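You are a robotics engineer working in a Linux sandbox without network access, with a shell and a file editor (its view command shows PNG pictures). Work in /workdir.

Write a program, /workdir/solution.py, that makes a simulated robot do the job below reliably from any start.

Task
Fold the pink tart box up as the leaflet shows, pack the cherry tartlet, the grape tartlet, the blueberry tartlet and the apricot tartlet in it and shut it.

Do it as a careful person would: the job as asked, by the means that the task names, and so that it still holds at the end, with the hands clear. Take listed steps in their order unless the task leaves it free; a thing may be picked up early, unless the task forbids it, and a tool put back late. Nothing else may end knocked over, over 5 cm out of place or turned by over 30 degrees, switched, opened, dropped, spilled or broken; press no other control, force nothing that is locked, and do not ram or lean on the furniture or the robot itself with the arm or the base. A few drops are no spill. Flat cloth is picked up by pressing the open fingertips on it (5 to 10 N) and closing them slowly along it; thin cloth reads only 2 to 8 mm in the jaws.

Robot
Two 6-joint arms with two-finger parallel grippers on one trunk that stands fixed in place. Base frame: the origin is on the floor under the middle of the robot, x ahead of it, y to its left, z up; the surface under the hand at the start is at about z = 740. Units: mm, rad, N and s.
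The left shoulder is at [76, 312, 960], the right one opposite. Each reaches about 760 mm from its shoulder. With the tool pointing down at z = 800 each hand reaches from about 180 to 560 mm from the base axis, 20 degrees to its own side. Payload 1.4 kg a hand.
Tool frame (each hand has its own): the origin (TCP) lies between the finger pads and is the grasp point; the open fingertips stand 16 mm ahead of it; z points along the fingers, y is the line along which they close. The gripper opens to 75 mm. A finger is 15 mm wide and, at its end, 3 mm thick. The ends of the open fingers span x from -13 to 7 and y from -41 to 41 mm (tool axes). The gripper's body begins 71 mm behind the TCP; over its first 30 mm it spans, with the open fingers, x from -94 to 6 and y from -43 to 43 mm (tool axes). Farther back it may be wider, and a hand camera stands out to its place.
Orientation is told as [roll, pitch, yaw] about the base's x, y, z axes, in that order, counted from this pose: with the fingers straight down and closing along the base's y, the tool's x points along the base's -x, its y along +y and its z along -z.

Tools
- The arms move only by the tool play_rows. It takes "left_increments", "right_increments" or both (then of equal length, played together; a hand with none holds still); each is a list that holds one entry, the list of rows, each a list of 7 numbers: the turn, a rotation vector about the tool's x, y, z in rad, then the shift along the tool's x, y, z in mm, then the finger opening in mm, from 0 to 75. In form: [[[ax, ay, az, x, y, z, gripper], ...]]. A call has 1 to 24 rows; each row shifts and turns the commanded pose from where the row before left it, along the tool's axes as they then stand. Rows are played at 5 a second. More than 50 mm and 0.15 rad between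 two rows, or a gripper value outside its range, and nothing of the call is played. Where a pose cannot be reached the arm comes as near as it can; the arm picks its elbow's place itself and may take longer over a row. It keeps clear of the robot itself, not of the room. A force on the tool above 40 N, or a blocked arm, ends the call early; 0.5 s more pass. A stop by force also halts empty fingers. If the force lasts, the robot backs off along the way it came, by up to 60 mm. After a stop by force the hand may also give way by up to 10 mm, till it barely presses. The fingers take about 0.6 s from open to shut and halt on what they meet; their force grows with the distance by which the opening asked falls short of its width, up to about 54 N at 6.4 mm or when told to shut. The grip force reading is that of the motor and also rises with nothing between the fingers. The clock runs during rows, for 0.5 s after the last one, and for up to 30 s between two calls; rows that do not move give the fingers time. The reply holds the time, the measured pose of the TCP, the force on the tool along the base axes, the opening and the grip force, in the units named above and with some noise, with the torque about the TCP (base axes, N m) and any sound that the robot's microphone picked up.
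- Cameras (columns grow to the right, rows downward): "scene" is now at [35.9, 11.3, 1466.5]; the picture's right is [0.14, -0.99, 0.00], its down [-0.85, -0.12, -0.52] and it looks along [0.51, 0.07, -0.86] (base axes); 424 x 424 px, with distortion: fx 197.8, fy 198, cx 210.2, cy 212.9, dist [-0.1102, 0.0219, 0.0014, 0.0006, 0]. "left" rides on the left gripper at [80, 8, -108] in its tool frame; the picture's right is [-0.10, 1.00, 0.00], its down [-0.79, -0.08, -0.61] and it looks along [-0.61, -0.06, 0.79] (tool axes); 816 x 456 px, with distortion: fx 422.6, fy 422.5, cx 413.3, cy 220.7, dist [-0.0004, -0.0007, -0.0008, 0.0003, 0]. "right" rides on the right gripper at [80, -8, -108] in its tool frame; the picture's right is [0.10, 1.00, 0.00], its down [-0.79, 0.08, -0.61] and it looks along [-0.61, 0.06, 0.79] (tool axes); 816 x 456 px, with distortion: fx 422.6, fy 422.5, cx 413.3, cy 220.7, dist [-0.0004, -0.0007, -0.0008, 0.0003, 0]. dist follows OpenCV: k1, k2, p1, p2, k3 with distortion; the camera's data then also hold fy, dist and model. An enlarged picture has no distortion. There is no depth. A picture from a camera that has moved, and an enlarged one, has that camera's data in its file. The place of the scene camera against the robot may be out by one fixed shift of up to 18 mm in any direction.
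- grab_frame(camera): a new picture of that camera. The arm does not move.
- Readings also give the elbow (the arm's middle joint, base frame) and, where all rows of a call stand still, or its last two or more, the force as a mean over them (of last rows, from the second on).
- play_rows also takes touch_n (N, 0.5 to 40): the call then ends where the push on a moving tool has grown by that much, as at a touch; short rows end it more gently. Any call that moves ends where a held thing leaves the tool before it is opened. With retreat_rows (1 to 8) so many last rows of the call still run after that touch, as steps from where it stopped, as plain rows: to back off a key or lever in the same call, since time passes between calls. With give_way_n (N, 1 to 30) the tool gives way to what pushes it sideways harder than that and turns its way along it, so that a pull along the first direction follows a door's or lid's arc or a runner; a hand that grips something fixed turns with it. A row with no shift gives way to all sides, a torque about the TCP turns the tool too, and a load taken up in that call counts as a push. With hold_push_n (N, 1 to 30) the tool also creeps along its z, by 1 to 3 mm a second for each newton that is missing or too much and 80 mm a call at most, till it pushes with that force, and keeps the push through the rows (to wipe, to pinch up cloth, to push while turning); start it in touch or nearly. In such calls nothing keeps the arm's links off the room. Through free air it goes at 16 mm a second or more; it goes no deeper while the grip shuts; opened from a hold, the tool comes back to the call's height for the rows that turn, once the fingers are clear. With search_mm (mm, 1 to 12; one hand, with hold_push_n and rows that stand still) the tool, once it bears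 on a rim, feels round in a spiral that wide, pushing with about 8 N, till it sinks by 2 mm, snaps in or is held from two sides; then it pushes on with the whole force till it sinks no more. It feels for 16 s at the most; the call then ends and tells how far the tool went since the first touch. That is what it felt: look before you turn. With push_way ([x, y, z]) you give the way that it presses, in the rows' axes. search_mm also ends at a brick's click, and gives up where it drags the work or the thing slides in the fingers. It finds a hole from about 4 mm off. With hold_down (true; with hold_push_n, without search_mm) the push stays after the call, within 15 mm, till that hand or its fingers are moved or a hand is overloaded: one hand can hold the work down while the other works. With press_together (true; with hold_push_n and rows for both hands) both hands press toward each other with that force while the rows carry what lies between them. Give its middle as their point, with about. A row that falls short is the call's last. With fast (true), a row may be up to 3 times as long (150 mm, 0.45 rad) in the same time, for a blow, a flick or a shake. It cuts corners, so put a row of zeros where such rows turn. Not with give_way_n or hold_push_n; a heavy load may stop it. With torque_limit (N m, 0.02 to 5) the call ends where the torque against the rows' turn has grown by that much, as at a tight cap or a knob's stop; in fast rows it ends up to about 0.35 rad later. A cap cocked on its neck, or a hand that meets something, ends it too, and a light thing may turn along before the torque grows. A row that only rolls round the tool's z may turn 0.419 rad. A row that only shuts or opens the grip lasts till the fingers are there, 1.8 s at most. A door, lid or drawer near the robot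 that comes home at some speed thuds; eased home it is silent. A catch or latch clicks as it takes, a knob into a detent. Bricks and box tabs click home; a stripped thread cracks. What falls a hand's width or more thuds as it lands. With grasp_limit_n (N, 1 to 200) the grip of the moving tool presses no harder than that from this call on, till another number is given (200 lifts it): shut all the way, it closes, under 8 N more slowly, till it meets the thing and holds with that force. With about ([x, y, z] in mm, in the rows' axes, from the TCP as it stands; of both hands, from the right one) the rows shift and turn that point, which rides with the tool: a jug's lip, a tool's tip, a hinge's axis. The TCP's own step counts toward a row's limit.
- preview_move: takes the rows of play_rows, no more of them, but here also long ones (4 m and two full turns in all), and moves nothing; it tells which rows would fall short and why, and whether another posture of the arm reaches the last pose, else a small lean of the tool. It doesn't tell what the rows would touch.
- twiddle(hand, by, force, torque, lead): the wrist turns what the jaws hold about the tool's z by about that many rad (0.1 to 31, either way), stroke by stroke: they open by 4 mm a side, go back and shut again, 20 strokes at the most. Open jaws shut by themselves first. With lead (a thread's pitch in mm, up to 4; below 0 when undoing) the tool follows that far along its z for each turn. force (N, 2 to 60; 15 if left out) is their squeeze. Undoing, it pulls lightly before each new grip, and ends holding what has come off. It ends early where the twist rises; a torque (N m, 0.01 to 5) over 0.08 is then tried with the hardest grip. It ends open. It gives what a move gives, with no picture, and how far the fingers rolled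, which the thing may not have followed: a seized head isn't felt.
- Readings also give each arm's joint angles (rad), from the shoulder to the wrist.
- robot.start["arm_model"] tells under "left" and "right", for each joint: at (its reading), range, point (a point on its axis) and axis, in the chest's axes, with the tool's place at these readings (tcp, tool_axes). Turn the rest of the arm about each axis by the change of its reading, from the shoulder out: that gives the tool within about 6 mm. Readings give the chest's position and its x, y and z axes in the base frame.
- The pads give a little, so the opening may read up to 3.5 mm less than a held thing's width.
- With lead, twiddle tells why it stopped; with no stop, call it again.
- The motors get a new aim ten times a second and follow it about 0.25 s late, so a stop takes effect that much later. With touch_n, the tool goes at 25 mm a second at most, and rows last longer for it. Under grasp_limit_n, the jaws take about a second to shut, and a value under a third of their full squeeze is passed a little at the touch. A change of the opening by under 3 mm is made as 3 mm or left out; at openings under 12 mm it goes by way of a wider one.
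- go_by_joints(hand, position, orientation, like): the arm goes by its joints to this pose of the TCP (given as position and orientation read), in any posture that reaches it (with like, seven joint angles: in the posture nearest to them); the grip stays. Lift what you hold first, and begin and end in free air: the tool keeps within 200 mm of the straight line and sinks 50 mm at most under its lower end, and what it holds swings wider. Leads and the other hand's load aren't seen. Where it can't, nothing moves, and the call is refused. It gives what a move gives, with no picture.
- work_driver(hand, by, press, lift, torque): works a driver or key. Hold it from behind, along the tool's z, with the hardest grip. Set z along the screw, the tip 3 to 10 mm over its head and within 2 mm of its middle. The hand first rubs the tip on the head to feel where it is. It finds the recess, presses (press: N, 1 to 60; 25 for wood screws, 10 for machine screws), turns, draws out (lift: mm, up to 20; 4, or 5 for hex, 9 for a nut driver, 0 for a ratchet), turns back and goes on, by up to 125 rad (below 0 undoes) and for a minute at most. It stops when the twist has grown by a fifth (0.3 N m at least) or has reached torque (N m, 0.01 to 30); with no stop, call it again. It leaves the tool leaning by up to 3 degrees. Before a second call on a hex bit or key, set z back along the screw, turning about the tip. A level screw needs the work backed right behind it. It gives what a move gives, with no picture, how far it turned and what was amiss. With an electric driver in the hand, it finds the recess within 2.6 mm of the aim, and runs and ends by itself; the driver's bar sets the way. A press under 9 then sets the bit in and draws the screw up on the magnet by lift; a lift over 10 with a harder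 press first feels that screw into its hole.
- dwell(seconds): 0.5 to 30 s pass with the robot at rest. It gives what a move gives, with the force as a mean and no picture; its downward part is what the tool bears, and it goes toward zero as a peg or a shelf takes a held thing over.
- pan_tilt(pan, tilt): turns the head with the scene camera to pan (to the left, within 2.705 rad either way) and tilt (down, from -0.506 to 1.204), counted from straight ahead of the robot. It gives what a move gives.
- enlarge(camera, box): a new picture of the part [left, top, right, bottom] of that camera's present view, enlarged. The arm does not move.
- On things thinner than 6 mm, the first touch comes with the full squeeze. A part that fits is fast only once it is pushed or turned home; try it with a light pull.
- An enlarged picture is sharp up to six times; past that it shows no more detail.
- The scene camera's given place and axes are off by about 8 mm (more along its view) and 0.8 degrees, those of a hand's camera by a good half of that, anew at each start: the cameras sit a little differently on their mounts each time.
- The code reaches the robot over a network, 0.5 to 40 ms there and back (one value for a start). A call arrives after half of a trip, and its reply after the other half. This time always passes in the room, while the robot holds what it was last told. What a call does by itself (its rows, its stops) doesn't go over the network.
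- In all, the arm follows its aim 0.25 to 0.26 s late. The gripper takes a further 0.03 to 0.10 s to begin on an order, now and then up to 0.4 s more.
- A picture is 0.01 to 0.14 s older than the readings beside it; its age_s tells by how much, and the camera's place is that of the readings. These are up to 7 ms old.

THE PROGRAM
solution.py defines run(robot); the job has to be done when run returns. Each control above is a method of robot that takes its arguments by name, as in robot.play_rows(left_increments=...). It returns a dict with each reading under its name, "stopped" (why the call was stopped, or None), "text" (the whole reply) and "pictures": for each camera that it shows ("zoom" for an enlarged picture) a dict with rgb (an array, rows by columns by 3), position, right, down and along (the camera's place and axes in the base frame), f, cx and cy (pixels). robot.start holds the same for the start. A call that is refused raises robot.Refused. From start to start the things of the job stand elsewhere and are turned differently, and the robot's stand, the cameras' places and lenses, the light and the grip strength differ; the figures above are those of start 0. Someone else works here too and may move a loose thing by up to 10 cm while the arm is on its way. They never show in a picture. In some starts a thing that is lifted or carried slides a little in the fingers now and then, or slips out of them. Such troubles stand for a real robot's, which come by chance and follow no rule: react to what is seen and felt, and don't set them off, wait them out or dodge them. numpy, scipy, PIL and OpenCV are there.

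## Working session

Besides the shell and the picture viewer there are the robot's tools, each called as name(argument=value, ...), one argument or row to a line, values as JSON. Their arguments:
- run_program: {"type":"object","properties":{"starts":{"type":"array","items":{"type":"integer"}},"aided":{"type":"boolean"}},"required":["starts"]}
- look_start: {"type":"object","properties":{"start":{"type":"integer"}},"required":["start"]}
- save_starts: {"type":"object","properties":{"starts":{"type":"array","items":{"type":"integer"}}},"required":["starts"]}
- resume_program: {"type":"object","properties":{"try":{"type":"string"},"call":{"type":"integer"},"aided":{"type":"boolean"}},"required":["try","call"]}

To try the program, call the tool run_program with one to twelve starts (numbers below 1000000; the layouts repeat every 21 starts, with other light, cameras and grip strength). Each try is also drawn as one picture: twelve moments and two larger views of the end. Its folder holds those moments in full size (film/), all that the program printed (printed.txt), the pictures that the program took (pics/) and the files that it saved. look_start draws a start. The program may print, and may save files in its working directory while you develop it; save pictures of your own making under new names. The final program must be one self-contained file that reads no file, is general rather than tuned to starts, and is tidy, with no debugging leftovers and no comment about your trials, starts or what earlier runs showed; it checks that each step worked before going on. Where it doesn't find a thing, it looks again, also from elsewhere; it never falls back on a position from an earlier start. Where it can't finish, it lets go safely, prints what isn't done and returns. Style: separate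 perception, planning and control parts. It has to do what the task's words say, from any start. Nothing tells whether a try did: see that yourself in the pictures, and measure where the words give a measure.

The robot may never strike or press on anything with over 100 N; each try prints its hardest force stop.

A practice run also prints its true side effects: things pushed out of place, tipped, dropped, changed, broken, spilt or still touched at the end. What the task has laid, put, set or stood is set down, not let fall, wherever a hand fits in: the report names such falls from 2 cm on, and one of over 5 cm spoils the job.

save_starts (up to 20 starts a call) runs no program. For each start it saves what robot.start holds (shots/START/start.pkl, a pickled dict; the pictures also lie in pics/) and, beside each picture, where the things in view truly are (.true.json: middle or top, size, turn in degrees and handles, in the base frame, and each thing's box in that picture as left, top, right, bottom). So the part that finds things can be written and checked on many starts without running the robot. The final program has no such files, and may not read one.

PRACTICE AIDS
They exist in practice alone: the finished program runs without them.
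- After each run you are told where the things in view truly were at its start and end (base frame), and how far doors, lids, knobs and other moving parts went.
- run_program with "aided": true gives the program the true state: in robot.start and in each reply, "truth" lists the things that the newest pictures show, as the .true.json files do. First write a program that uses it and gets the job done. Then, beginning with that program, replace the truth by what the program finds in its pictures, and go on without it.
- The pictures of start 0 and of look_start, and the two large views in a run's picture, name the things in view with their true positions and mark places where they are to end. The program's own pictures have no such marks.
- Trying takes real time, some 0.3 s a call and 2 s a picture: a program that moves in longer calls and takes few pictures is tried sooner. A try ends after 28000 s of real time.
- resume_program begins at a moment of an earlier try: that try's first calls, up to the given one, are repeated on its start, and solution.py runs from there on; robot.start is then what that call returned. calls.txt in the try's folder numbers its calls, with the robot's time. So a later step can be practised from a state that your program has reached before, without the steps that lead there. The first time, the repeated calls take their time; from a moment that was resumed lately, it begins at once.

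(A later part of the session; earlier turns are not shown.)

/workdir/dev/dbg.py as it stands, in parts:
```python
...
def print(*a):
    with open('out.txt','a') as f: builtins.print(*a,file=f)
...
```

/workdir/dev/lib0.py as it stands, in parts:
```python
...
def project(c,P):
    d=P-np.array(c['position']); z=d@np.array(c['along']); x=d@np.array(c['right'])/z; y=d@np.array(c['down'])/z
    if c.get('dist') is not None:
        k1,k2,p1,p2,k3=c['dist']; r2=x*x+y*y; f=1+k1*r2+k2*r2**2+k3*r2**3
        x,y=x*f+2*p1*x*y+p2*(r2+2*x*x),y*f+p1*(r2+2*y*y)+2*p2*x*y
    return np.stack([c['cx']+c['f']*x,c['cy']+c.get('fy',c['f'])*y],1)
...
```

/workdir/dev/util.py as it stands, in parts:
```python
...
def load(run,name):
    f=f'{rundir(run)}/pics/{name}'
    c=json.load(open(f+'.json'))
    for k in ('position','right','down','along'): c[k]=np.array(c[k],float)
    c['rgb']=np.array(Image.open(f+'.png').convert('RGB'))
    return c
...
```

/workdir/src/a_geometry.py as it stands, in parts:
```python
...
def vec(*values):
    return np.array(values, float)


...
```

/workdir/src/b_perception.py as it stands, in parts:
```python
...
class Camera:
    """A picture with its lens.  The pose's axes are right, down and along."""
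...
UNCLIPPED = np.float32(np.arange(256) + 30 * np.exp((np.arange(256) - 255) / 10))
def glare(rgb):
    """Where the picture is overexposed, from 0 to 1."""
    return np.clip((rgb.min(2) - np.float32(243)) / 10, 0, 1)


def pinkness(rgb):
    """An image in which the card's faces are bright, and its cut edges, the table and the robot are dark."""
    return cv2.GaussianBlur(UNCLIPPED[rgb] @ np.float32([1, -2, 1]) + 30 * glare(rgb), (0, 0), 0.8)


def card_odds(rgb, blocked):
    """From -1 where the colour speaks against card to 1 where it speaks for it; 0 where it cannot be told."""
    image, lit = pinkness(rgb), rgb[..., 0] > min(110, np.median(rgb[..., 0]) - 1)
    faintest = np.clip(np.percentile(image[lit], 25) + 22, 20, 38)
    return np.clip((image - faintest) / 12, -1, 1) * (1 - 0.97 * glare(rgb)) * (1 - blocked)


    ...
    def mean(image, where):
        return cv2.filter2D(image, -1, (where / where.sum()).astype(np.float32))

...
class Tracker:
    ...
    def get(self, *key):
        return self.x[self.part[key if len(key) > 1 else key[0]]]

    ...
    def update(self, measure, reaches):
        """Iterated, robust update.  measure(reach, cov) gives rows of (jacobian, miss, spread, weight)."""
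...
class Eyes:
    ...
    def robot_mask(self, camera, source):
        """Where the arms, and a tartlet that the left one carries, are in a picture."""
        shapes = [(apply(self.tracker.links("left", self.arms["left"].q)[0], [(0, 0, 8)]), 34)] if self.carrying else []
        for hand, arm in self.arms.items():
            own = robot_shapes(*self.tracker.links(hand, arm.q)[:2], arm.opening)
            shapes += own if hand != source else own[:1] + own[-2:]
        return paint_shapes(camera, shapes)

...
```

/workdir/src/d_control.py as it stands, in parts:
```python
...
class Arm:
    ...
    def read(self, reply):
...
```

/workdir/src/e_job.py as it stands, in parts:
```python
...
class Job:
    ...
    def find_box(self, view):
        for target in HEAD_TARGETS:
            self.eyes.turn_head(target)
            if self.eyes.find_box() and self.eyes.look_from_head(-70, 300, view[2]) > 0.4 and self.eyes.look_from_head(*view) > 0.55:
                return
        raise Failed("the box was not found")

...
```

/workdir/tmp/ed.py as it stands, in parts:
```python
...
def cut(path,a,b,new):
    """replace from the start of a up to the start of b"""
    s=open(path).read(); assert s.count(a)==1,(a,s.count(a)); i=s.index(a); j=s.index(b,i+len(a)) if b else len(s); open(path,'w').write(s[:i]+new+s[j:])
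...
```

```bash
cd /workdir && sed -n 421,830p src/e_job.py
```

```text
        motion.follow("left", steps[1:3], 10, 3)
        motion.move("right", Step(low, speed=60), Step(low, push=-12 * EZ, rows=3))
        motion.follow("left", steps[3:-1], 10)
        motion.follow("left", steps[-1:], 10, 3)
        motion.call("dwell", seconds=3)
        tool = motion.aim("left")
        motion.move("left", Step(self.shifted(tool, vec(0, 50, -10))), Step(self.shifted(tool, vec(20, 130, -10))))
        self.leave_side()
        self.tracker.expect("front", 0.82, 0.15)

    def seat_tabs(self, hand):
        """Squeeze the doubled front wall flat and stroke it downwards, till the tabs click into their slots."""
        motion, arm = self.motion, self.arms[hand]

        def at_height(height):
            return pose(position=EZ * (TABLE + height - apply(motion.tool(hand), TIP)[2])) @ motion.tool(hand)

        for attempt in range(3):
            if attempt:
                motion.squeeze(hand, 16)
                motion.follow(hand, [Step(at_height(21), speed=30)], 6, 3)
            for force in (12, 22, 35, 50):
                motion.squeeze(hand, 0, force, 6)
                print('squeeze', force, arm.opening, arm.grip_force, self.R.tr(True))
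                if arm.opening < 11:
                    break
            motion.squeeze(hand, 0, 5, 4)
            if arm.grip_force > 17:
                motion.squeeze(hand, 13)
                motion.squeeze(hand, 0, 12, 6)
            with contextlib.suppress(Failed):
                motion.move(hand, Step(motion.tool(hand), push=-10 * EZ, rows=2), *[Step(at_height(9), push=-(18 + 2 * attempt) * EZ, rows=3)] * 2)
            motion.move(hand, Step(motion.tool(hand), push=-6 * EZ, rows=2))
            if motion.clicks:
                break
        motion.squeeze(hand, 30)

    def roll_front(self):
        """The left hand rolls the inner wall over the front ears, while the right one holds the box down."""
        motion = self.motion
        self.move_box(WORK_PLACE, 22)
        self.hold("right", (0, -35), leaning(-0.35))
        steps = self.look_at_start("left", lambda: plan_roll(self.tracker.box(), self.tracker.angles()))
        motion.move("left", Step(steps[0].tool, speed=60))
        reached = motion.follow("left", steps, 12, 7)
        if len(reached) == len(steps):
            self.seat_tabs("left")
            motion.move("left", *(Step(self.placed((0, 83, z), leaning(0, 0.4)), rows=2) for z in (12, 80)))
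            for crease in HELD_BY_TABS:
                self.tracker.expect(crease, np.pi / 2, 0.04)
        else:
            self.back_out(steps[len(reached) // 2:len(reached) + 1])
        self.let_go("right")

    def press_rim(self):
        """Press the rim down with both fingertips, so that the tabs go home."""
        motion = self.motion
        for attempt in range(3):
            if attempt:
                motion.travel("right", self.placed((0, 83, 75), leaning(0)), 45)
                motion.move("right", Step(self.placed((0, 83, 25), leaning(0)), speed=60))
                self.seat_tabs("right")
            motion.travel("right", self.at((0, 80, 106), -EZ, -EY, TIP * EZ), WIDEST)
            self.look("right")
            above, down = (self.at((0, 80, z), -EZ, -EY, TIP * EZ) for z in (62, 52))
            motion.move("right", Step(above, speed=70))
            motion.settle("right", above)
            for force in (10, 20, 28):
                motion.move("right", Step(down, push=-force * EZ, rows=4))
                if motion.clicks and force > 10:
                    break
            self.let_go("right")
            if motion.clicks:
                return
        print("The front wall's tabs were not heard to click.")

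    def lock_front(self):
        if not self.tracker.is_locked():
            self.motion.clicks = 0
            self.roll_front()
            self.survey(AT_FRONT)
        if self.tracker.is_locked():
            self.press_rim()
            self.rim_pressed = True

    def raise_back(self):
        """Swing the lid and the back wall up by the far wing."""
        motion = self.motion
        self.move_box(WORK_PLACE, 28)
        self.park("right")
        self.hold("left", (-10, 15), leaning(0.5, 0.5, -0.8))
        steps = self.look_at_start("right", lambda: plan_carry(self.tracker.box(), self.tracker.angles(), 1.35, 0.2), 60)
        motion.move("right", Step(steps[0].tool, 30, speed=60))
        motion.settle("right", steps[0].tool)
        motion.squeeze("right", 0, 14, 6)
        for step in steps[1:]:
            with contextlib.suppress(Failed):
                motion.follow("right", [step], 12)
        motion.call("dwell", seconds=3)
        motion.retrace("right", steps[8:])
        motion.squeeze("right", 16)
        tool = motion.aim("right")
        motion.move("right", Step(tool @ pose(position=-60 * EZ)))
        self.let_go("left")
        self.tracker.expect("back", 0.57, 0.1)

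    # ---- packing ----

    def in_box_axes(self, rim):
        return apply(np.linalg.inv(self.tracker.box()), rim)

    def is_in_box(self, rim):
        return np.abs(self.in_box_axes(rim)[:2]).max() < HALF_WIDTH - 18

    def see_tartlets(self, source, middle, span, with_box=False):
        """Note the tartlets that a camera shows within a span of a place; those at their places in the box, in its axes."""
        found = self.eyes.see_tartlets(source, middle, span, with_box)
        for kind, rim in found.items():
            self.loose.pop(kind, None)
            self.packed.pop(kind, None)
            if np.linalg.norm(self.in_box_axes(rim)[:2] - PLACES[kind]) < 21:
                self.packed[kind] = self.in_box_axes(rim)
            else:
                self.loose[kind] = rim
        return found

    def search_for(self, kind, hand_first):
        def from_head():
            self.park("left")
            return any(kind in self.see_tartlets("head", middle, span) for middle, span in ((vec(430, 240, TABLE), 300), (box[:3, 3], 220)))

        def from_hand():
            for view in (viewing(apply(box, (0, 0, 70)), 0.5, -0.9), *SURVEYS):
                self.motion.travel("left", view, WIDEST, 110)
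                if kind in self.see_tartlets("left", vec(420, 100), 400):
                    return True
            return False

        box = self.tracker.box()
        if not (from_hand() or from_head() if hand_first else from_head() or from_hand()):
            raise Failed("it was not found")

    def ways_to(self, rim, lean, opening, kind):
        """For each heading at which the left hand can lean so over a tartlet: the room that it has there."""
        chain, poses = self.arms["left"].chain, self.tracker.panels()
        rims = {**self.loose, **{other: apply(poses["base"], place) for other, place in self.packed.items()}}
        others = [place for other, place in rims.items() if other != kind]
        straight, ways = np.arctan2(*(rim - chain.points[0])[1::-1]), {}
        for heading in straight + np.arange(-1.5, 1.51, 0.15):
            tools = at_tartlet(rim, lean, heading), at_tartlet(rim, lean, heading, CARRIED), viewing(rim, lean, heading)
            postures = (self.motion.posture("left", tool) for tool in tools)
            if all(map(clears_trunk, tools)) and all(q is not None and chain.margin(q) > 0.12 and q[2] > 0.45 for q in postures):
                ways[heading] = min(room_around(tools[0], opening, poses, others), 10) - abs(heading - straight)
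        return ways

    def choose_grasp(self, kind, goal):
        """The hand's lean, and its headings when it takes a tartlet and when it sets it down; None if there is no way."""
        choices = []
        for lean in np.arange(-0.4, 0.66, 0.08):
            setting = self.ways_to(goal, lean, RELEASED, kind)
            taking = setting and self.ways_to(self.loose[kind], lean, 70, kind)
            if taking:
                room = min(max(taking.values()), max(setting.values()))
                choices.append((room - 4 * abs(lean), lean, max(taking, key=taking.get), max(setting, key=setting.get)))
        print('  grasp', kind, choices and np.round(max(choices), 2))
        return max(choices)[1:] if choices else None

    def choose_move(self, kind):
        """Where a tartlet goes next, and with which grasp: to its place in the box, or first to where another one stood."""
        def in_box():
            return apply(self.tracker.box(), (*PLACES[kind], CARD + TART_HEIGHT))

        free = [spot for spot in self.vacated if not self.is_in_box(spot) and all(np.linalg.norm(spot - rim) > 65 for rim in self.loose.values())]
        for goal in (in_box, *(spot.copy for spot in sorted(free, key=lambda spot: abs(spot[0] - 400)))):
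            grasp = self.choose_grasp(kind, goal())
            if grasp:
                return goal, *grasp
        return None

    def holds_tartlet(self):
        return self.eyes.carrying and 36 < self.arms["left"].opening < 52

    def lower_to(self, tool, opening=None, speed=50, within=1.5, tries=2):
        self.motion.move("left", Step(tool, opening, speed=speed))
        self.motion.settle("left", tool, within, tries)
        if self.motion.tool("left")[2, 3] > tool[2, 3] + 8:
            raise Failed("something is in the way")

    def take_tartlet(self, kind, lean, heading):
        """Returns whether the tartlet was where it had been seen, and is now held."""
        motion, arm, expected = self.motion, self.arms["left"], self.loose.pop(kind)
        motion.travel("left", viewing(expected, lean, heading), WIDEST)
        for above, span, within in ((24, 140, 28), (0, 60, 8)):
            seen = kind in self.see_tartlets("left", expected, span) and kind in self.loose
            if not seen or np.linalg.norm(self.loose[kind][:2] - expected[:2]) > within or not clears_trunk(at_tartlet(self.loose[kind] + 6 * EX, lean, heading)):
                return False
            expected = self.loose[kind]
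            self.lower_to(at_tartlet(expected, lean, heading, above), 72)
        motion.squeeze("left", RELEASED)
        for _ in range(3):
            motion.squeeze("left", 0, GENTLE, 7)
            if arm.opening < 49.7:
                break
        print('  held', arm.opening, arm.grip_force, self.R.tart(kind))
        self.vacated.append(self.loose.pop(kind))
        self.eyes.carrying = True
        if not self.holds_tartlet():
            raise Failed("the fingers did not close on it")
        return True

    def carry_tartlet(self, hover):
        """Take the held tartlet low over the table, and high over the box's walls, to a pose."""
        motion, lifted = self.motion, self.motion.aim("left")
        near_box = np.linalg.norm((lifted - self.tracker.box())[:2, 3]) < 170
        lifted[2, 3] = max(lifted[2, 3], TABLE + TART_HEIGHT + (CARD + CARRIED if near_box else BOARD + 34))
        way = np.linalg.norm((hover - lifted)[:2, 3]) + 1
        motion.move("left", Step(lifted, speed=50))
        motion.regain("left")
        motion.move("left", Step(pose(position=-EZ * 10) @ blend(lifted, hover, max(1 - 170 / way, 0)), speed=110),
                    Step(pose(position=EZ * 4) @ blend(hover, pose(lifted[:3, :3], (*lifted[:2, 3], hover[2, 3])), min(130 / way, 1))), Step(hover, speed=80))
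        if not self.holds_tartlet():
            raise Failed("it slipped out of the fingers")

    def set_down_tartlet(self, goal, lean, heading):
        """Bring the held tartlet to where goal tells its rim is to be, and let go of it there."""
        motion = self.motion

        def over_goal(above):
            return at_tartlet(goal(), lean, heading, above)

        self.carry_tartlet(over_goal(CARRIED))
        if self.is_in_box(goal()) and self.eyes.look("left") < 0.55:
            self.find_box(AT_WHOLE)
            motion.move("left", Step(over_goal(CARRIED), speed=60))
        print('  over', self.R.tart(self.kind))
        self.lower_to(over_goal(24), tries=3)
        self.lower_to(over_goal(0), speed=30, within=1.8)
        print('  down', self.R.tart(self.kind))
        motion.squeeze("left", RELEASED, GENTLE, 4)
        self.eyes.carrying = False
        motion.move("left", Step(over_goal(25), speed=40), Step(over_goal(55), speed=70),
                    Step(viewing(goal() + 10 * EZ, lean, heading), WIDEST), grasp_limit_n=200)
        self.see_tartlets("left", goal(), 110, with_box=True)
        print('  set', self.R.tart(self.kind))

    def move_tartlet(self, kind, goal, lean, taking, setting):
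        """Take a tartlet and set it down; if that is cut short twice, put it back, or at least down."""
        self.kind = kind
        if not self.take_tartlet(kind, lean, taking):
            return self.motion.squeeze("left", 72)
        for place, heading in ((goal, setting), (goal, setting), (self.vacated[-1].copy, taking)):
            try:
                return self.set_down_tartlet(place, lean, heading)
            except Failed as trouble:
                if not self.holds_tartlet():
                    raise
                print(f"Carrying the {kind} tartlet: {trouble}.")
        self.motion.sink("left", TABLE + BOARD + TART_HEIGHT - 13)
        raise Failed("it could not be set down in its place")

    def pack(self, kind):
        for attempt in range(7):
            if kind not in self.loose and kind not in self.packed:
                self.search_for(kind, hand_first=attempt % 3 == 2)
            if kind in self.packed:
                return
            move = self.choose_move(kind)
            if self.is_in_box(self.loose[kind]) and (attempt > 3 or not move):
                self.packed[kind] = self.in_box_axes(self.loose.pop(kind))
                return
            if not move:
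                raise Failed("it is out of reach")
            try:
                self.move_tartlet(kind, *move)
            except Failed as trouble:
                print(f"Moving the {kind} tartlet: {trouble}.")
                self.loose.pop(kind, None)
                self.eyes.carrying = False
                self.recover("left")

    def pack_all(self):
        if not self.packed:
            self.move_box(PACKING_PLACE, 14)
            self.park("right")
        for kind in TARTLETS:
            try:
                self.pack(kind)
            except Failed as trouble:
                print(f"Packing the {kind} tartlet: {trouble}.")
                self.loose.pop(kind, None)

    # ---- shutting ----

    def clamp_box(self):
        """Take the near side wall between the left hand's jaws and press the box onto the table by it."""
        motion = self.motion

        def tool():
            return astride(self.tracker.box(), "near side", np.pi / 2, 40, 33, 0.9, 1)

        motion.travel("left", self.shifted(tool(), vec(0, 25, 45)), 26)
        self.look("left")
        motion.move("left", Step(tool(), speed=60))
        motion.settle("left", tool(), 2)
        motion.squeeze("left", 0, 25, 6)
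        motion.move("left", Step(tool(), push=-7 * EZ, rows=3))

    def unclamp_box(self):
        motion, tool = self.motion, self.motion.tool("left")
        motion.move("left", Step(tool, rows=3))
        motion.squeeze("left", 20)
        motion.move("left", Step(self.shifted(tool, vec(0, 25, 28))), Step(self.shifted(tool, vec(0, 110, 40))),
                    Step(self.placed((0, 170, 110), leaning(0.95))))

    def lower_lid(self):
        motion = self.motion
        self.clamp_box()
        steps = plan_lower(self.tracker.box(), self.tracker.angles())
        motion.travel("right", self.shifted(steps[0].tool, vec(0, -35, 0)), 0, 190)
        reached = motion.follow("right", steps[:14], 10)
        self.unclamp_box()
        if len(reached + motion.follow("right", steps[len(reached):], 10)) < len(steps):
            raise Failed("the lid does not come down")
        self.tracker.expect("back", 1.53, 0.04)
        self.tracker.expect("lid", 1.22, 0.04)
        self.tracker.disturb(6, 0.04, (0, 3, 0))
        self.eyes.look("left")

    def lid_rise(self, lever):
        """How steeply the lid slopes up under the right hand's fingers."""
        level = on_lid(self.tracker.box(), self.tracker.angles(), 0, lever).tool
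        return np.arcsin(np.clip((apply(self.motion.tool("right"), TIP) - apply(level, TIP))[2] / lever, -1, 1))

    def guide_flap(self, lowering, lever):
        """Take the lid down while the left fingers guide its flap.  Returns whether it came down without thrusting them aside."""
        motion = self.motion
        for pair in lowering:
            motion.play({hand: motion.track_of(hand, [step]) for hand, step in zip(HANDS, pair)}, trimmed=["left"])
            if (apply(motion.tool("left"), TIP) - apply(motion.aim("left"), TIP)) @ self.tracker.box()[:3, 1] > 5.5:
                return False
            if self.lid_rise(lever) < 0.225:
                break
        return self.lid_rise(lever) < 0.235

    def look_at_flap(self, lever, scans=()):
        self.tracker.expect("lid", np.pi / 2 - self.lid_rise(lever), 0.04)
        self.eyes.look("left", scans)

    def tuck_flap(self):
        motion, rise, lever, scans = self.motion, 0.43, 100, ()

        def plan():
            return plan_tuck(self.tracker.box(), self.tracker.angles(), rise, lever, deeper)

        for deeper in (0, 3, -2, 6):
            motion.follow("right", [on_lid(self.tracker.box(), self.tracker.angles(), rise, lever)], 6, 2.5)
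            motion.move("left", Step(self.shifted(plan()[0][0][0].tool, vec(0, 30, 0)), 60))
            self.look_at_flap(lever, scans)
            motion.follow_both(plan()[0], 8, 3.5)
            self.tracker.disturb(3, 0.02)
            self.tracker.expect("flap", 1.8, 0.15)
            self.look_at_flap(lever)
            down, scans = self.guide_flap(plan()[1], lever), LID_SCAN
            print('slope', self.lid_rise(lever), down)
            motion.move("right", on_lid(self.tracker.box(), self.tracker.angles(), self.lid_rise(lever) if down else rise, lever, 3 if down else 1))
            motion.move("left", Step(self.shifted(motion.aim("left"), vec(0, 60, 10)), rows=4))
            self.tracker.disturb(4, 0.03)
            self.look_at_flap(lever, scans)
            if self.angle("back", "lid") > (2.85 if down else 2.97):
                return
        raise Failed("the lid's flap does not go in")

    def press_lid(self):
        motion = self.motion
        steps = [on_lid(self.tracker.box(), self.tracker.angles(), rise, 100, 4) for rise in (0.12, 0.05, -0.02, -0.06)]
        motion.follow("right", steps, 8, 2.5)
        motion.call("dwell", seconds=5)
        motion.move("right", Step(self.shifted(steps[-1].tool, 3 * EZ), rows=3), Step(self.shifted(steps[-1].tool, vec(0, -90, 110))))
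        motion.call("dwell", seconds=5)
        self.tracker.expect("lid", np.pi / 2, 0.04)
        self.tracker.expect("flap", np.pi / 2, 0.04)

    def shut(self):
        if self.angle("back", "lid") < 2.9:
            self.tracker.expect("flap", min(self.angle("flap"), 1.1), 0.08)
            if self.angle("back", "lid") < 1.2:
                self.move_box(PACKING_PLACE, 28)
                self.park("right")
            self.lower_lid()
            self.tuck_flap()
        else:
            self.motion.travel("right", on_lid(self.tracker.box(), self.tracker.angles(), 0.4, 100).tool, 0, 130)
        self.press_lid()


def run(robot):
    job = Job(robot)
    tasks = job.tasks()
    for number, task in enumerate(tasks):
        try:
            job.carry_out(*task)
        except Failed as trouble:
            job.withdraw()
            print(f"Could not {task[0]}: {trouble}.")
            print("Not done: " + "; ".join(words for words, *_ in tasks[number:]) + ".")
            return
    print("The box is folded, packed and shut.")
```

```bash
cd /workdir && cat tmp/ed.py && cat dev/flat.py | head -70 && cat dev/e.py dev/e_main.py && cat dev/dbg.py
```

```text
def sub(path,a,b,n=1):
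    s=open(path).read(); assert s.count(a)>=1,(path,a); assert n==0 or s.count(a)==n,(path,a,s.count(a)); open(path,'w').write(s.replace(a,b))
def cut(path,a,b,new):
    """replace from the start of a up to the start of b"""
    s=open(path).read(); assert s.count(a)==1,(a,s.count(a)); i=s.index(a); j=s.index(b,i+len(a)) if b else len(s); open(path,'w').write(s[:i]+new+s[j:])
A='src/a_geometry.py'; B='src/b_perception.py'; C='src/c_planning.py'; D='src/d_control.py'; E='src/e_job.py'; P='dev/e.py'; G='dev/dbg.py'
from util import *
from kin import *
from scipy.ndimage import map_coordinates
from scipy.optimize import least_squares
HALF=[(0,189.8),(27.5,189.8),(29,192.7),(60.5,192.7),(62,189.8),(75.8,189.8),(78.3,142.5),(78.3,136.8),(82.9,136.8),(82.9,92),(81.5,86),(81.5,84),(84.6,84),(84.6,143.6),(118,143.6),(128.4,123.6),(128.4,84),(130.3,84),(130.3,-84),(128.7,-84),(128.7,-119.5),(119,-139.4),(85,-139.4),(85,-84),(81.7,-84),(81.7,-136),(77.7,-136),(77.7,-142),(85,-144),(93,-150.5),(101,-159),(109,-171),(118.3,-186.5),(118.3,-276.3),(77.7,-291.5),(77.7,-299),(72,-299),(61,-340),(0,-340)]
OUT=np.array(HALF[1:-1]+[(-x,y) for x,y in HALF[1:-1]][::-1],float)
SLOT=[np.array([(26.3,78),(63.2,78),(63.2,82.7),(26.3,82.7)]),np.array([(-63.2,78),(-26.3,78),(-26.3,82.7),(-63.2,82.7)])]
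def samples(step=4):
    P=[];N=[];I=[];T=[];k=0
    for poly in [OUT]+SLOT:
        for a,b in zip(poly,np.roll(poly,-1,0)):
            L=np.linalg.norm(b-a); t=(b-a)/L; n=np.array([-t[1],t[0]]); k+=1
            if L<4.5: continue
            m=max(1,int((L-3)/step))
            for s in (np.arange(m)+.5)/m*(L-3)+1.5: P.append(a+t*s);N.append(n);I.append(k-1)
    P,N=np.array(P),np.array(N)
    return np.c_[P,np.full(len(P),3.)],np.c_[N,np.zeros(len(N))],np.array(I)
SP,SN,SI=samples()
def moved(c,x,piv):
    R=rotv(x[3:]); d=dict(c)
    d['position']=piv+R@(c['position']-piv)+x[:3]
    for k in ('right','down','along'): d[k]=R@c[k]
    return d
def feat(rgb):
    f=rgb.astype(np.float32)
    return f[...,2]-0.45*f[...,1]
def fitcam(c,B,ranges=(45,30,20,10,5,3,3),dbg=None,sig=(8,0.06)):
    F=cv2.GaussianBlur(feat(c['rgb']),(0,0),0.8); V=c['rgb'].max(2)
    dark=cv2.morphologyEx((V<70).astype(np.uint8),cv2.MORPH_OPEN,np.ones((7,7),np.uint8)); dark=cv2.dilate(dark,np.ones((7,7),np.uint8))
    P=SP+B; x=np.zeros(6); piv=c['position']+c['along']*150; h,w=F.shape
    for rg in ranges:
        cc=moved(c,x,piv); u=project(cc,P); n=project(cc,P+SN*0.5)-u
        tt=project(cc,P+np.c_[SN[:,1],-SN[:,0],SN[:,2]]*0.5)-u; tt/=np.linalg.norm(tt,axis=1)[:,None]
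        n=n-tt*(n*tt).sum(1)[:,None]; n/=np.linalg.norm(n,axis=1)[:,None]
        ok=(u[:,0]>4)&(u[:,0]<w-5)&(u[:,1]>4)&(u[:,1]<h-5)&((P-cc['position'])@cc['along']>30)
        s=np.arange(-rg-1.5,rg+1.6,0.5); U=u[ok,None]+n[ok,None]*s[:,None]
        pr=sum(map_coordinates(F,[U[...,1]+k*tt[ok,1,None],U[...,0]+k*tt[ok,0,None]],order=1,mode='nearest') for k in (-2,0,2))/3
        dk=map_coordinates(dark,[U[...,1],U[...,0]],order=0,cval=1)
        g=(pr[:,:-4]-pr[:,4:])*(1-dk[:,2:-2]); k=np.clip(g.argmax(1),1,g.shape[1]-2); i=np.arange(len(k))
        a,b,d=g[i,k-1],g[i,k],g[i,k+1]; off=s[2:-2][k]+0.5*np.clip(0.5*(a-d)/np.minimum(a-2*b+d,-1e-6),-1,1)
        good=b>7; idx=np.where(ok)[0][good]; tgt=u[idx]+n[idx]*off[good,None]; nn=n[idx]
        fun=lambda x: np.r_[((project(moved(c,x,piv),P[idx])-tgt)*nn).sum(1),x[:3]/sig[0]*.3,x[3:]/sig[1]*.3]
        r=least_squares(fun,x,loss='cauchy',f_scale=max(0.5,rg/6),x_scale=[1,1,1,.01,.01,.01]); x=r.x
    res=r.fun[:-6]; cc=moved(c,x,piv)
    if dbg is not None:
        im=c['rgb'].copy()
        for p in project(cc,P)[ok]: cv2.circle(im,tuple(np.round(p).astype(int)),1,(0,0,255),-1)
        for p in tgt: cv2.circle(im,tuple(np.round(p).astype(int)),1,(0,255,0),-1)
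        dbg.append(im)
    inl=np.abs(res)<1.5
    J=r.jac; cov=np.linalg.inv(J.T@J)
    return cc,dict(idx=idx,res=res,inl=inl,cov=cov,tgt=tgt,n=nn,nvis=ok.sum(),x=x)
if __name__=='__main__':
    out={}
    for st,B in ((6,[409.8,-91.7,740]),(9,[460,-91.4,740]),(0,[360,-191.4,740])):
        run=f'007_start{st}'; L=getlog(run); B=np.array(B); dbg=[]
        fs=sorted(glob.glob(rundir(run)+'/pics/*.png'))[3:]
        gi=[i for i,l in enumerate(L) if l[0]=='grab_frame']; out[st]=[]
        for f,i in zip(fs,gi):
            nm=f.split('/')[-1][:-4]; h=nm.split('_')[1]; c=load(run,nm)
            if st==0 and i>140: continue
            cc,info=fitcam(c,B,dbg=dbg)
            dR=np.stack([cc[k] for k in ('right','down','along')],1)@np.stack([c[k] for k in ('right','down','along')],1).T
            if st==6: print(nm,info['inl'].sum(),len(info['res']),'%.2f'%np.std(info['res'][info['inl']]),np.round(cc['position']-c['position'],1),np.round(np.degrees(Rot.from_matrix(dR).as_rotvec()),1))
            c.pop('rgb');cc.pop('rgb')
            out[st].append((h,i,c,cc,info,L[i-1][2]))
        if st==6: Image.fromarray(np.vstack([np.hstack(dbg[k:k+2]) for k in (0,6,28)])).save('../tmp/a.png')
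    pickle.dump(out,open('../tmp/cal.pkl','wb'))
def exp(J,n):
    tasks=J.tasks(); m=re.search(r'start(\d+)',os.getcwd()); S=int(m.group(1)) if m else 0
    if S%2==0 and S:
        # test of the recoveries: one tartlet is put in a wrong place, and the lid is let go once
        sd,tf,once=J.set_down_tartlet,J.tuck_flap,set()
        def wrong(goal,*a):
            if J.kind=='grape' and 'g' not in once and J.is_in_box(goal()):
                once.add('g'); print('TEST wrong place'); off=vec(12,-38,0) if S%4==0 else vec(-8,-30,0)
                return sd(lambda:goal()+off,*a)
            return sd(goal,*a)
        def fail():
            if 't' not in once: once.add('t'); raise Failed('TEST lid let go')
            tf()
        J.set_down_tartlet,J.tuck_flap=wrong,fail
    for k in range(getattr(J,'stage',0),len(tasks)):
        J.R.verbose=k>0; J.carry_out(*tasks[k]); J.stage=k+1; mark(J,tasks[k][0])
def exp(J,n):
    tasks=J.tasks()
    for k in range(getattr(J,'stage',0),len(tasks)):
        J.R.verbose=k>0; J.carry_out(*tasks[k]); J.stage=k+1; mark(J,tasks[k][0])
        if k==STOP: raise Failed('stop')
STOP=99


# ---- development only ----
import pickle, time, os, builtins, sys, traceback
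def print(*a):
    with open('out.txt','a') as f: builtins.print(*a,file=f)
TN={'near side':'right side','far side':'left side','near front ear':'right front ear','far front ear':'left front ear','near back ear':'right back ear','far back ear':'left back ear','front':'front wall','rim':'wall top','inner':'inner wall','back':'back wall','lid':'lid','flap':'lid flap','near wing':'right lid wing','far wing':'left lid wing'}
def ab(n): return ''.join(w[0] for w in n.split()).upper() if ' ' in n else n
class Log:
    def __init__(s,robot):
        s.r=robot; s.log=[]; s.start=robot.start; s.Refused=robot.Refused; s.truth={}; s.clock=0; s.n=0; s.take(robot.start); s.said={}; s.verbose=False; s.last={}
    def take(s,r):
        s.now={t['name']:t for t in r.get('truth') or []}; s.truth.update(s.now); s.clock=r.get('clock',s.clock); s.last=r
    def __getattr__(s,n):
        f=getattr(s.r,n)
        def g(**k):
            r=f(**k); s.take(r); s.n+=1
            s.log.append((n,k,{a:b for a,b in r.items() if a not in('pictures','text')}))
            for w in r.get('text','').split('\n'):
                if len(w)<300 and re.search('sound|heard|click|thud|microphone',w): print('   SOUND',s.n,w,[a for a in r if re.search('sound|hear|click|micro',a)])
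            return r
        return g
    def tart(s,k):
        t=s.truth.get(k+' tartlet'); b=s.truth.get('pink tart box')
        if not t: return ''
        return f"{t['centre']} inbox{(vec(*t['centre'])-[*b['centre'][:2],740])@turn(EZ*np.radians(b['yaw']-180))} tilt{t['tilt']}"+('' if k+' tartlet' in s.now else ' (old)')
    def ang(s,k):
        t=s.truth.get('pink tart box '+TN[k]); return t['now'] if t else np.nan
    def tr(s,full=False):
        """what changed in the truth"""
        b=s.now.get('pink tart box'); o=''
        if b:
            t=f"({b['centre'][0]:.0f},{b['centre'][1]:.0f},{b['centre'][2]-740:.0f})y{(b['yaw']%360)-180:.0f}"+(f"t{b['tilt']}" if b['tilt'] else '')
            if full or t!=s.said.get('box'): o=t+' '
            s.said['box']=t
        for k,v in TN.items():
            t=s.now.get('pink tart box '+v)
            if t and (abs(t['now']-s.said.get(k,0))>0.9 or full and abs(t['now'])>1): o+=f"{ab(k)}={t['now']:.0f} "; s.said[k]=t['now']
        return o
def overlay(T,cam,name):
    im=np.ascontiguousarray(cam.rgb.copy()); f=T.last_fit
    for p,ok in zip(f['pixels'],f['fits']): cv2.circle(im,tuple(np.round(p).astype(int)),1,(0,255,0) if ok else (0,0,255),-1)
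    cv2.imwrite(name+'.jpg',im[...,::-1],[cv2.IMWRITE_JPEG_QUALITY,88])
def caller():
    for f in traceback.extract_stack()[::-1]:
        if f.name not in ('caller','play','move','follow','fit','look','look_from_head','check_mount','dplay','dfit'): return f.name
def state_of(J):
    return dict(T={k:v for k,v in J.tracker.__dict__.items() if k not in('chains','see_fingers')},arms={h:{k:v for k,v in a.__dict__.items() if k!='chain'} for h,a in J.arms.items()},clicks=J.motion.clicks,wide=J.eyes.wide and J.eyes.wide.__dict__,
                chains={h:a.chain.__dict__ for h,a in J.arms.items()},job={k:v for k,v in J.__dict__.items() if k not in('motion','arms','tracker','eyes','R') and not callable(v)})
def restore(J,s):
    J.tracker.__dict__.update(s['T']); J.__dict__.update(s['job']); J.motion.clicks=s.get('clicks',0)
    J.__dict__.setdefault('vacated',[])
    for h,a in J.arms.items(): a.__dict__.update(s['arms'][h]); a.chain.__dict__.update(s['chains'][h])
    J.eyes.wide=Camera.__new__(Camera); J.eyes.wide.__dict__.update(s['wide'])
def mark(J,tag=''):
    R=J.R; pickle.dump(dict(state_of(J),n=R.n,truth=R.truth,clock=R.clock),open(f'cp{R.n}.pkl','wb')); print(f'== CP {R.n} t={R.clock:.0f} {tag} | {R.tr(True)}')
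def resumed(J):
    """load the checkpoint that belongs to this moment"""
    import glob
    R=J.R
    if R.clock<1: return None
    for f in sorted(glob.glob('/workdir/runs/*/cp*.pkl'),reverse=True):
        s=pickle.load(open(f,'rb'))
        if abs(s['clock']-R.clock)<1.5 and abs(s['arms']['right']['opening']-R.start['right_opening'])<2 and np.abs(np.array(R.start['right_joint angles'])[Chain.USED]-s['arms']['right']['motors']).max()<0.012:
            restore(J,s); R.n=s['n']; R.truth={**s['truth'],**R.truth}; print('resumed',f); return s['n']
    raise SystemExit('no checkpoint '+str((R.clock,R.start['right_opening'],R.start['right_joint angles'])))
def instrument(J,R):
    J.R=R; M,E,T=J.motion,J.eyes,J.tracker; play,fit=M.play,E.fit; dry=type(R.r).__name__=='Fake'
    def dplay(tracks,free=False,**k):
        if dry: [R.r.low(T.links(h,q)[0],op,min(M.arms[h].chain.margin(q),q[2]-0.3)) for h in tracks for q,_,op in tracks[h]]
        try: play(tracks,free,**k)
        finally:
            t=R.tr()
            if (not free and R.verbose) or ('=' in t):
                o=f'#{R.n} {caller()}'
                for h in tracks:
                    a=M.arms[h]; Bi=np.linalg.inv(T.box()); to=Bi@M.tool(h); w=a.opening
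                    tips=sorted((apply(to,TIP+s*EY*w/2) for s in (1,-1)),key=lambda p:np.linalg.norm(p[:2]-[0,-100]))
                    f=lambda v:'['+' '.join(f'{x:.0f}' for x in v)+']'
                    o+=f" {h[0]}"+(f(tips[0])+f(tips[1]) if w>8 else f(apply(to,TIP)))+f" e{f(apply(to,TIP)-apply(Bi@M.aim(h),TIP))} F{f(a.force)} g{w:.0f}/{R.last.get(h+'_grip_force',0):.0f}"
                print(o,'|',t)
    def dfit(cam,source,scans=()):
        K=[k for s in scans for k in s[0]]
        if dry:
            for k in K*(source!='head'): T.expect(k,DRY(k,T.angles()[k]),0.01)
            return 1
        pickle.dump(dict(state_of(J),cam=dict(cam.__dict__,rgb=cv2.imencode('.png',cam.rgb)[1]),source=source,scans=scans,truth={k:R.ang(k) for k in TN},box=R.truth.get('pink tart box')),open(f'look{R.n:04d}.pkl','wb'))
        r=fit(cam,source,scans); overlay(T,cam,f'o{R.n:04d}_{source}'); b=T.get('box'); tb=R.truth.get('pink tart box'); sh=E.last_share
        if tb and sh[0]>0.85 and sh[1]>60: J.gauge=b[[0,1,5]]-vec(*tb['centre'][:2],np.radians(tb['yaw']%360-180))
        bad=' '.join(f'{ab(k)}={np.degrees(v):.0f}/{R.ang(k):.0f}'+'!'*bool(abs(np.degrees(v)-R.ang(k))>6) for k,v in T.angles().items() if k in K or abs(np.degrees(v)-R.ang(k))>4)
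        e=f"err({b[0]-tb['centre'][0]:.0f},{b[1]-tb['centre'][1]:.0f},{np.degrees(b[5])-(tb['yaw']%360-180):.0f})" if tb else f'est({b[0]:.0f},{b[1]:.0f},{np.degrees(b[5]):.0f})'
        print(f'  look#{R.n} {source[0]} {sh[0]:.2f} {sh[1]}{"c"*(sh[2]-1)} {e} {bad}'+(' score' if scans else ''))
        return r
    st=E.see_tartlets
    def dst(source,middle,span,with_box=False):
        if dry: return {k:getattr(J,'put',{}).get(k,vec(*R.truth[k+' tartlet']['centre'][:2],771)) for k in TARTLETS}
        f=st(source,middle,span,with_box)
        print(f'  tarts#{R.n} {source[0]}',*(f"{k[0]}{p.round().astype(int)}e{(p-R.truth.get(k+' tartlet',dict(centre=p))['centre']-9*EZ).round().astype(int)}" for k,p in f.items()))
        return f
    E.see_tartlets=dst
    if dry:
        sd=J.set_down_tartlet
        def dsd(goal,*a):
            J.put={**getattr(J,'put',{}),J.kind:goal()}; sd(goal,*a)
        J.set_down_tartlet=dsd
    M.play,E.fit=dplay,dfit
    if dry: T.see_fingers=lambda *a: 1
def DRY(k,a): return 0.7 if k=='front' else min(1.62,a*2+0.25)
def run(robot):
    np.set_printoptions(precision=2,suppress=True,linewidth=200)
    R=Log(robot); J=Job(R); instrument(J,R)
    try: exp(J,resumed(J))
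    except Failed as e:
        print('FAILED',e,[f.name+':'+str(f.lineno) for f in traceback.extract_tb(e.__traceback__)][1:]); 
        if type(robot).__name__=='Fake': raise
    finally: pickle.dump(R.log,open('log.pkl','wb')); print('END',R.n,R.clock,R.tr(True))
```

```bash
cd /workdir && cp dev/e_main.py dev/e.py && python3 - <<'EOF'
exec(open('tmp/ed.py').read())
cut(B,'def pinkness(rgb):','def card_odds','''def pinkness(rgb):
    """An image in which the card's faces are bright, and its cut edges, the table and the robot are dark.

    Where red or blue is overexposed, it is taken for as bright as it would be on the card.
    """
    red, green = np.float32(rgb[..., 0]), np.float32(rgb[..., 1])
    red = np.maximum(red, green * (1 + 0.3 * np.clip((red - 240) / 13, 0, 1)))
    return cv2.GaussianBlur(red - 2 * green + UNCLIPPED[rgb[..., 2]], (0, 0), 0.8)


''')
EOF
cat > tmp/hot.py <<'EOF'
import pickle,glob,numpy as np,sys,json
src=''.join(open(f).read() for f in sorted(glob.glob('/workdir/src/[a-z]_*.py'))); exec(src)
new=pinkness
def old(rgb): return cv2.GaussianBlur(UNCLIPPED[rgb] @ np.float32([1, -2, 1]) + 30 * glare(rgb), (0, 0), 0.8)
G=[(1,1,1),(.6,.6,.6),(1.3,1.3,1.15),(1.5,1.45,1.3),(1.3,1.35,1.5)]
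res={}
for s in sorted(glob.glob('shots/*'))[:10]:
    st=pickle.load(open(s+'/start.pkl','rb')); T={}
    for f in glob.glob(s+'/pics/*.true.json'):
        d=json.load(open(f))
        for t in (d if isinstance(d,list) else d.get('things',d.get('truth'))): T[t['name']]=t
    b=T['pink tart box']['centre']
    row=[]
    for g in G:
        cam=Camera(st['pictures']['scene']); cam.rgb=np.clip(cam.rgb*np.float32(g),0,255).astype(np.uint8)
        for nm,pinkness in (('o',old),('n',new)):
            p,sc=find_box(cam,np.zeros(cam.rgb.shape[:2],np.uint8),(400,-150),{},np.radians(np.arange(-180,180,8)))
            row.append('%s%.2f/%d'%(nm,sc,np.hypot(p[0]-b[0],p[1]-b[1])))
    print(s,int(st['pictures']['scene']['rgb'].mean()),*row)
EOF
time python3 tmp/hot.py; python3 - <<'EOF'
import pickle,numpy as np,collections,re
rows=pickle.load(open('/workdir/tmp/idx.pkl','rb')); print(rows[0],len(rows))
D=collections.defaultdict(list)
for r in rows: D[re.search(r'start(\d+)',r[0]).group(1),r[1]].append(r[2])
for src in ('head','left','right'):
    print(src,sorted(round(float(np.mean(v)),2) for k,v in D.items() if k[1]==src))
EOF
```

```text
shots/0 111 o0.78/18 n0.79/18 o0.79/14 n0.79/14 o0.49/740 n0.79/17 o0.53/761 n0.52/21 o0.53/13 n0.38/30
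shots/1 114 o0.54/131 n0.52/131 o0.26/31 n0.26/31 o0.45/784 n0.40/746 o0.46/780 n0.41/163 o0.25/164 n0.33/186
shots/10 109 o0.73/145 n0.73/24 o0.71/24 n0.71/24 o0.58/29 n0.72/8 o0.54/724 n0.60/8 o0.60/28 n0.47/146
shots/11 95 o0.75/28 n0.75/25 o0.54/25 n0.54/25 o0.65/23 n0.64/27 o0.58/760 n0.61/31 o0.75/21 n0.61/25
shots/12 104 o0.50/16 n0.50/16 o0.36/16 n0.36/16 o0.29/726 n0.39/463 o0.38/726 n0.41/295 o0.34/289 n0.36/206
shots/13 101 o0.37/736 n0.33/134 o0.22/121 n0.22/121 o0.37/741 n0.39/773 o0.51/741 n0.31/579 o0.23/443 n0.28/121
shots/14 101 o0.80/6 n0.81/6 o0.71/6 n0.71/6 o0.51/8 n0.80/6 o0.31/106 n0.80/6 o0.76/8 n0.61/4
shots/15 97 o0.56/14 n0.54/14 o0.33/16 n0.33/16 o0.48/704 n0.45/688 o0.43/708 n0.46/282 o0.48/157 n0.42/149
shots/16 102 o0.43/20 n0.45/502 o0.32/20 n0.32/20 o0.43/716 n0.41/717 o0.63/733 n0.45/300 o0.34/176 n0.35/241
shots/17 100 o0.69/27 n0.69/27 o0.67/27 n0.67/27 o0.62/31 n0.48/31 o0.51/783 n0.53/39 o0.58/117 n0.58/35
('/workdir/runs/077_start13/look0005.pkl', 'head', np.float64(0.004355420078319687), np.float64(0.000133499466002136), np.float64(0.0), array([179.02381853, 135.73987073, 109.7693463 ])) 3656
head [0.0, 0.0, 0.0, 0.0, 0.0, 0.0, 0.0, 0.0, 0.0, 0.0, 0.0, 0.0, 0.0, 0.0, 0.0, 0.0, 0.0, 0.0, 0.0, 0.0, 0.0, 0.0, 0.0, 0.0, 0.0, 0.0, 0.0, 0.0, 0.0, 0.01, 0.01, 0.01, 0.01, 0.02, 0.02, 0.03, 0.04, 0.06, 0.06, 0.07, 0.07, 0.09, 0.16, 0.23, 0.31, 0.34]
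left [0.0, 0.0, 0.0, 0.0, 0.0, 0.0, 0.0, 0.0, 0.01, 0.01, 0.01, 0.02, 0.02, 0.02, 0.03, 0.03, 0.03, 0.03, 0.03, 0.03, 0.04, 0.04, 0.05, 0.05, 0.07, 0.07, 0.1, 0.11, 0.12, 0.12, 0.14, 0.14, 0.15, 0.16, 0.17, 0.21, 0.24, 0.34, 0.34, 0.37]
right [0.0, 0.0, 0.0, 0.0, 0.0, 0.0, 0.0, 0.0, 0.0, 0.0, 0.0, 0.01, 0.01, 0.01, 0.01, 0.02, 0.02, 0.02, 0.02, 0.02, 0.02, 0.03, 0.04, 0.04, 0.05, 0.06, 0.07, 0.07, 0.08, 0.11, 0.11, 0.13, 0.14, 0.15, 0.21, 0.21, 0.28, 0.3, 0.32, 0.56]
real	0m11.199s
user	0m10.725s
sys	0m0.518s
```

```bash
cd /workdir && cat > tmp/hot2.py <<'EOF'
exec(open('/workdir/dev/looks.py').read())
new=pinkness
def old(rgb): return cv2.GaussianBlur(UNCLIPPED[rgb] @ np.float32([1, -2, 1]) + 30 * glare(rgb), (0, 0), 0.8)
G=[(1,1,1),(.65,.65,.65),(1.2,1.2,1.08),(1.4,1.35,1.25),(1.2,1.25,1.38)]
seen=set(); ims=[]
for f in sorted(glob.glob('runs/0[78]*/look0005.pkl'))[::-1]:
    s=re.search(r'start(\d+)',f).group(1)
    if s in seen: continue
    seen.add(s)
    d,cam,T,E=load(f)
    if not d['box']: continue
    b=d['box']['centre']; row=[]
    for g in G:
        cam=Camera.__new__(Camera); cam.__dict__.update(d['wide']); rgb0=cam.rgb; cam.rgb=np.clip(cam.rgb*np.float32(g),0,255).astype(np.uint8)
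        for nm,pinkness in (('o',old),('n',new)):
            p,sc=find_box(cam,E.robot_mask(cam,'head'),(400,-150),{},np.radians(np.arange(-180,180,4)))
            e=np.hypot(p[0]-b[0],p[1]-b[1])
            row.append(('%s%.2f'%(nm,sc)+('!' if e>40 else ' ')))
    px=cam.project(vec(b[0],b[1],742)).astype(int)
    print(s.rjust(4),rgb0[px[1],px[0]],*row)
EOF
time python3 tmp/hot2.py
```

```text
 123 [228 171 172] o0.93  n0.93  o0.89  n0.89  o0.81  n0.85  o0.62! n0.67  o0.84  n0.67 
 117 [255 200 195] o0.95  n0.94  o0.89  n0.89  o0.48  n0.90  o0.48! n0.83  o0.78  n0.56 
 116 [254 201 204] o0.90  n0.90  o0.90  n0.90  o0.59! n0.89  o0.53  n0.63  o0.71  n0.55!
 114 [255 217 218] o0.92  n0.88  o0.72  n0.72  o0.45! n0.88  o0.50! n0.42  o0.49  n0.31!
 112 [252 222 217] o0.87  n0.81  o0.46  n0.46  o0.47! n0.81  o0.52! n0.42! o0.41  n0.28!
 111 [254 201 203] o0.89  n0.77  o0.84  n0.84  o0.66  n0.72  o0.34  n0.61  o0.66  n0.62 
 110 [218 192 194] o0.71  n0.69  o0.35  n0.35  o0.75  n0.80  o0.37! n0.72  o0.81  n0.68 
 109 [237 173 168] o0.82  n0.82  o0.83  n0.83  o0.79  n0.84  o0.60  n0.80  o0.78  n0.79 
  99 [249 200 192] o0.94  n0.94  o0.81  n0.81  o0.52  n0.85  o0.44! n0.85  o0.76  n0.59 
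  96 [255 201 197] o0.93  n0.92  o0.81  n0.81  o0.40! n0.87  o0.49! n0.60  o0.72  n0.48 
  90 [255 207 197] o0.79  n0.94  o0.74  n0.74  o0.42! n0.93  o0.44! n0.76  o0.64  n0.46 
  74 [255 202 208] o0.88  n0.89  o0.89  n0.89  o0.60! n0.86  o0.50  n0.59  o0.64  n0.52!
 108 [253 193 195] o0.94  n0.94  o0.92  n0.92  o0.74  n0.93  o0.56! n0.80  o0.84  n0.68 
 107 [255 193 191] o0.94  n0.94  o0.93  n0.93  o0.68  n0.94  o0.52! n0.92  o0.83  n0.86 
 105 [254 197 201] o0.92  n0.91  o0.89  n0.89  o0.66  n0.91  o0.45! n0.75  o0.80  n0.65 
 102 [254 214 201] o0.94  n0.85  o0.45  n0.45  o0.40! n0.87  o0.49! n0.53  o0.48  n0.33!
  75 [227 189 186] o0.93  n0.93  o0.71  n0.71  o0.88  n0.91  o0.47! n0.89  o0.92  n0.71 
  33 [255 205 198] o0.93  n0.90  o0.79  n0.79  o0.49  n0.77  o0.43! n0.59  o0.74  n0.53 
  32 [231 172 164] o0.91  n0.91  o0.85  n0.85  o0.91  n0.84  o0.62  n0.88  o0.92  n0.88 
  28 [240 181 176] o0.93  n0.93  o0.91  n0.91  o0.91  n0.91  o0.54! n0.92  o0.88  n0.81 
  25 [254 222 229] o0.84  n0.72  o0.68  n0.68  o0.39! n0.56! o0.41! n0.26! o0.29  n0.19!
  68 [236 191 190] o0.78  n0.76  o0.53  n0.53  o0.46! n0.74  o0.29! n0.48  o0.64  n0.43!
  51 [217 171 181] o0.94  n0.94  o0.91  n0.91  o0.93  n0.92  o0.82  n0.83  o0.95  n0.87 
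  81 [225 174 168] o0.91  n0.91  o0.82  n0.82  o0.90  n0.89  o0.65  n0.90  o0.94  n0.82 
  78 [255 205 208] o0.92  n0.92  o0.77  n0.77  o0.50! n0.84  o0.32! n0.53  o0.63  n0.41!
  69 [220 146 137] o0.93  n0.94  o0.94  n0.94  o0.93  n0.94  o0.51! n0.89  o0.87  n0.84 
  56 [223 190 188] o0.82  n0.81  o0.52  n0.52  o0.75  n0.81  o0.43! n0.69  o0.83  n0.59 
  53 [244 211 205] o0.91  n0.85  o0.49  n0.49  o0.46! n0.89  o0.57! n0.59  o0.53  n0.33!
  48 [231 171 167] o0.93  n0.93  o0.89  n0.89  o0.93  n0.90  o0.64  n0.92  o0.93  n0.83 
  47 [255 194 189] o0.81  n0.82  o0.81  n0.81  o0.62  n0.81  o0.39! n0.82  o0.71  n0.71 
  43 [252 205 195] o0.94  n0.92  o0.78  n0.78  o0.45  n0.83  o0.46! n0.66  o0.71  n0.56 
  35 [220 200 217] o0.81  n0.81  o0.72  n0.72  o0.77  n0.71  o0.58  n0.46! o0.60  n0.57 
  30 [225 155 152] o0.93  n0.93  o0.93  n0.93  o0.92  n0.93  o0.47  n0.89  o0.89  n0.89 
   7 [253 201 209] o0.92  n0.91  o0.93  n0.93  o0.62  n0.83  o0.53  n0.53  o0.69  n0.52 
   4 [253 201 206] o0.87  n0.87  o0.85  n0.85  o0.49  n0.85  o0.44! n0.54  o0.67  n0.46!
  19 [255 228 221] o0.82  n0.81  o0.44  n0.44  o0.45! n0.80  o0.44! n0.51  o0.45  n0.30!
  14 [239 190 188] o0.88  n0.87  o0.81  n0.81  o0.80  n0.87  o0.41! n0.87  o0.81  n0.66 
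  12 [250 208 202] o0.94  n0.93  o0.78  n0.78  o0.54  n0.77  o0.34  n0.59! o0.72  n0.53!
  11 [224 174 163] o0.89  n0.88  o0.67  n0.67  o0.86  n0.85  o0.57  n0.85  o0.92  n0.76 
  40 [225 171 173] o0.94  n0.94  o0.90  n0.90  o0.93  n0.93  o0.53  n0.90  o0.93  n0.75 
  39 [239 186 178] o0.95  n0.95  o0.79  n0.79  o0.88  n0.86  o0.48! n0.94  o0.90  n0.82 
  24 [213 169 172] o0.91  n0.91  o0.85  n0.85  o0.91  n0.91  o0.69  n0.86  o0.90  n0.84 
   6 [234 185 186] o0.94  n0.94  o0.91  n0.91  o0.92  n0.93  o0.50  n0.90  o0.92  n0.73 
   5 [245 180 185] o0.79  n0.59  o0.66  n0.66  o0.62  n0.53  o0.44! n0.48  o0.52  n0.48!
   2 [254 195 183] o0.90  n0.92  o0.77  n0.77  o0.52! n0.73  o0.45! n0.57  o0.78  n0.65 
  13 [255 210 205] o0.93  n0.91  o0.75  n0.75  o0.29! n0.88  o0.44! n0.57  o0.66  n0.42!
real	1m29.209s
user	1m25.757s
sys	0m2.308s
```

```bash
cd /workdir && cat > tmp/hot3.py <<'EOF'
exec(open('/workdir/dev/looks.py').read())
new=pinkness
def old(rgb): return cv2.GaussianBlur(UNCLIPPED[rgb] @ np.float32([1, -2, 1]) + 30 * glare(rgb), (0, 0), 0.8)
rows=[]
for s in sys.argv[1:]:
    f=sorted(glob.glob(f'runs/0[78]*start{s}/look0005.pkl'))[-1]
    d,cam,T,E=load(f); rgb=d['wide']['rgb'][60:330,90:360]; r=[rgb]
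    for pinkness in (old,new):
        r.append(np.dstack([np.uint8(127+127*card_odds(d['wide']['rgb'],0))[60:330,90:360]]*3))
        r.append(np.dstack([np.uint8(np.clip(60+2*pinkness(rgb),0,255))]*3))
    rows.append(np.hstack(r))
cv2.imwrite('tmp/a.png',np.vstack(rows)[...,::-1])
EOF
python3 tmp/hot3.py 5 111 25 110
```

```text
(no output)
```

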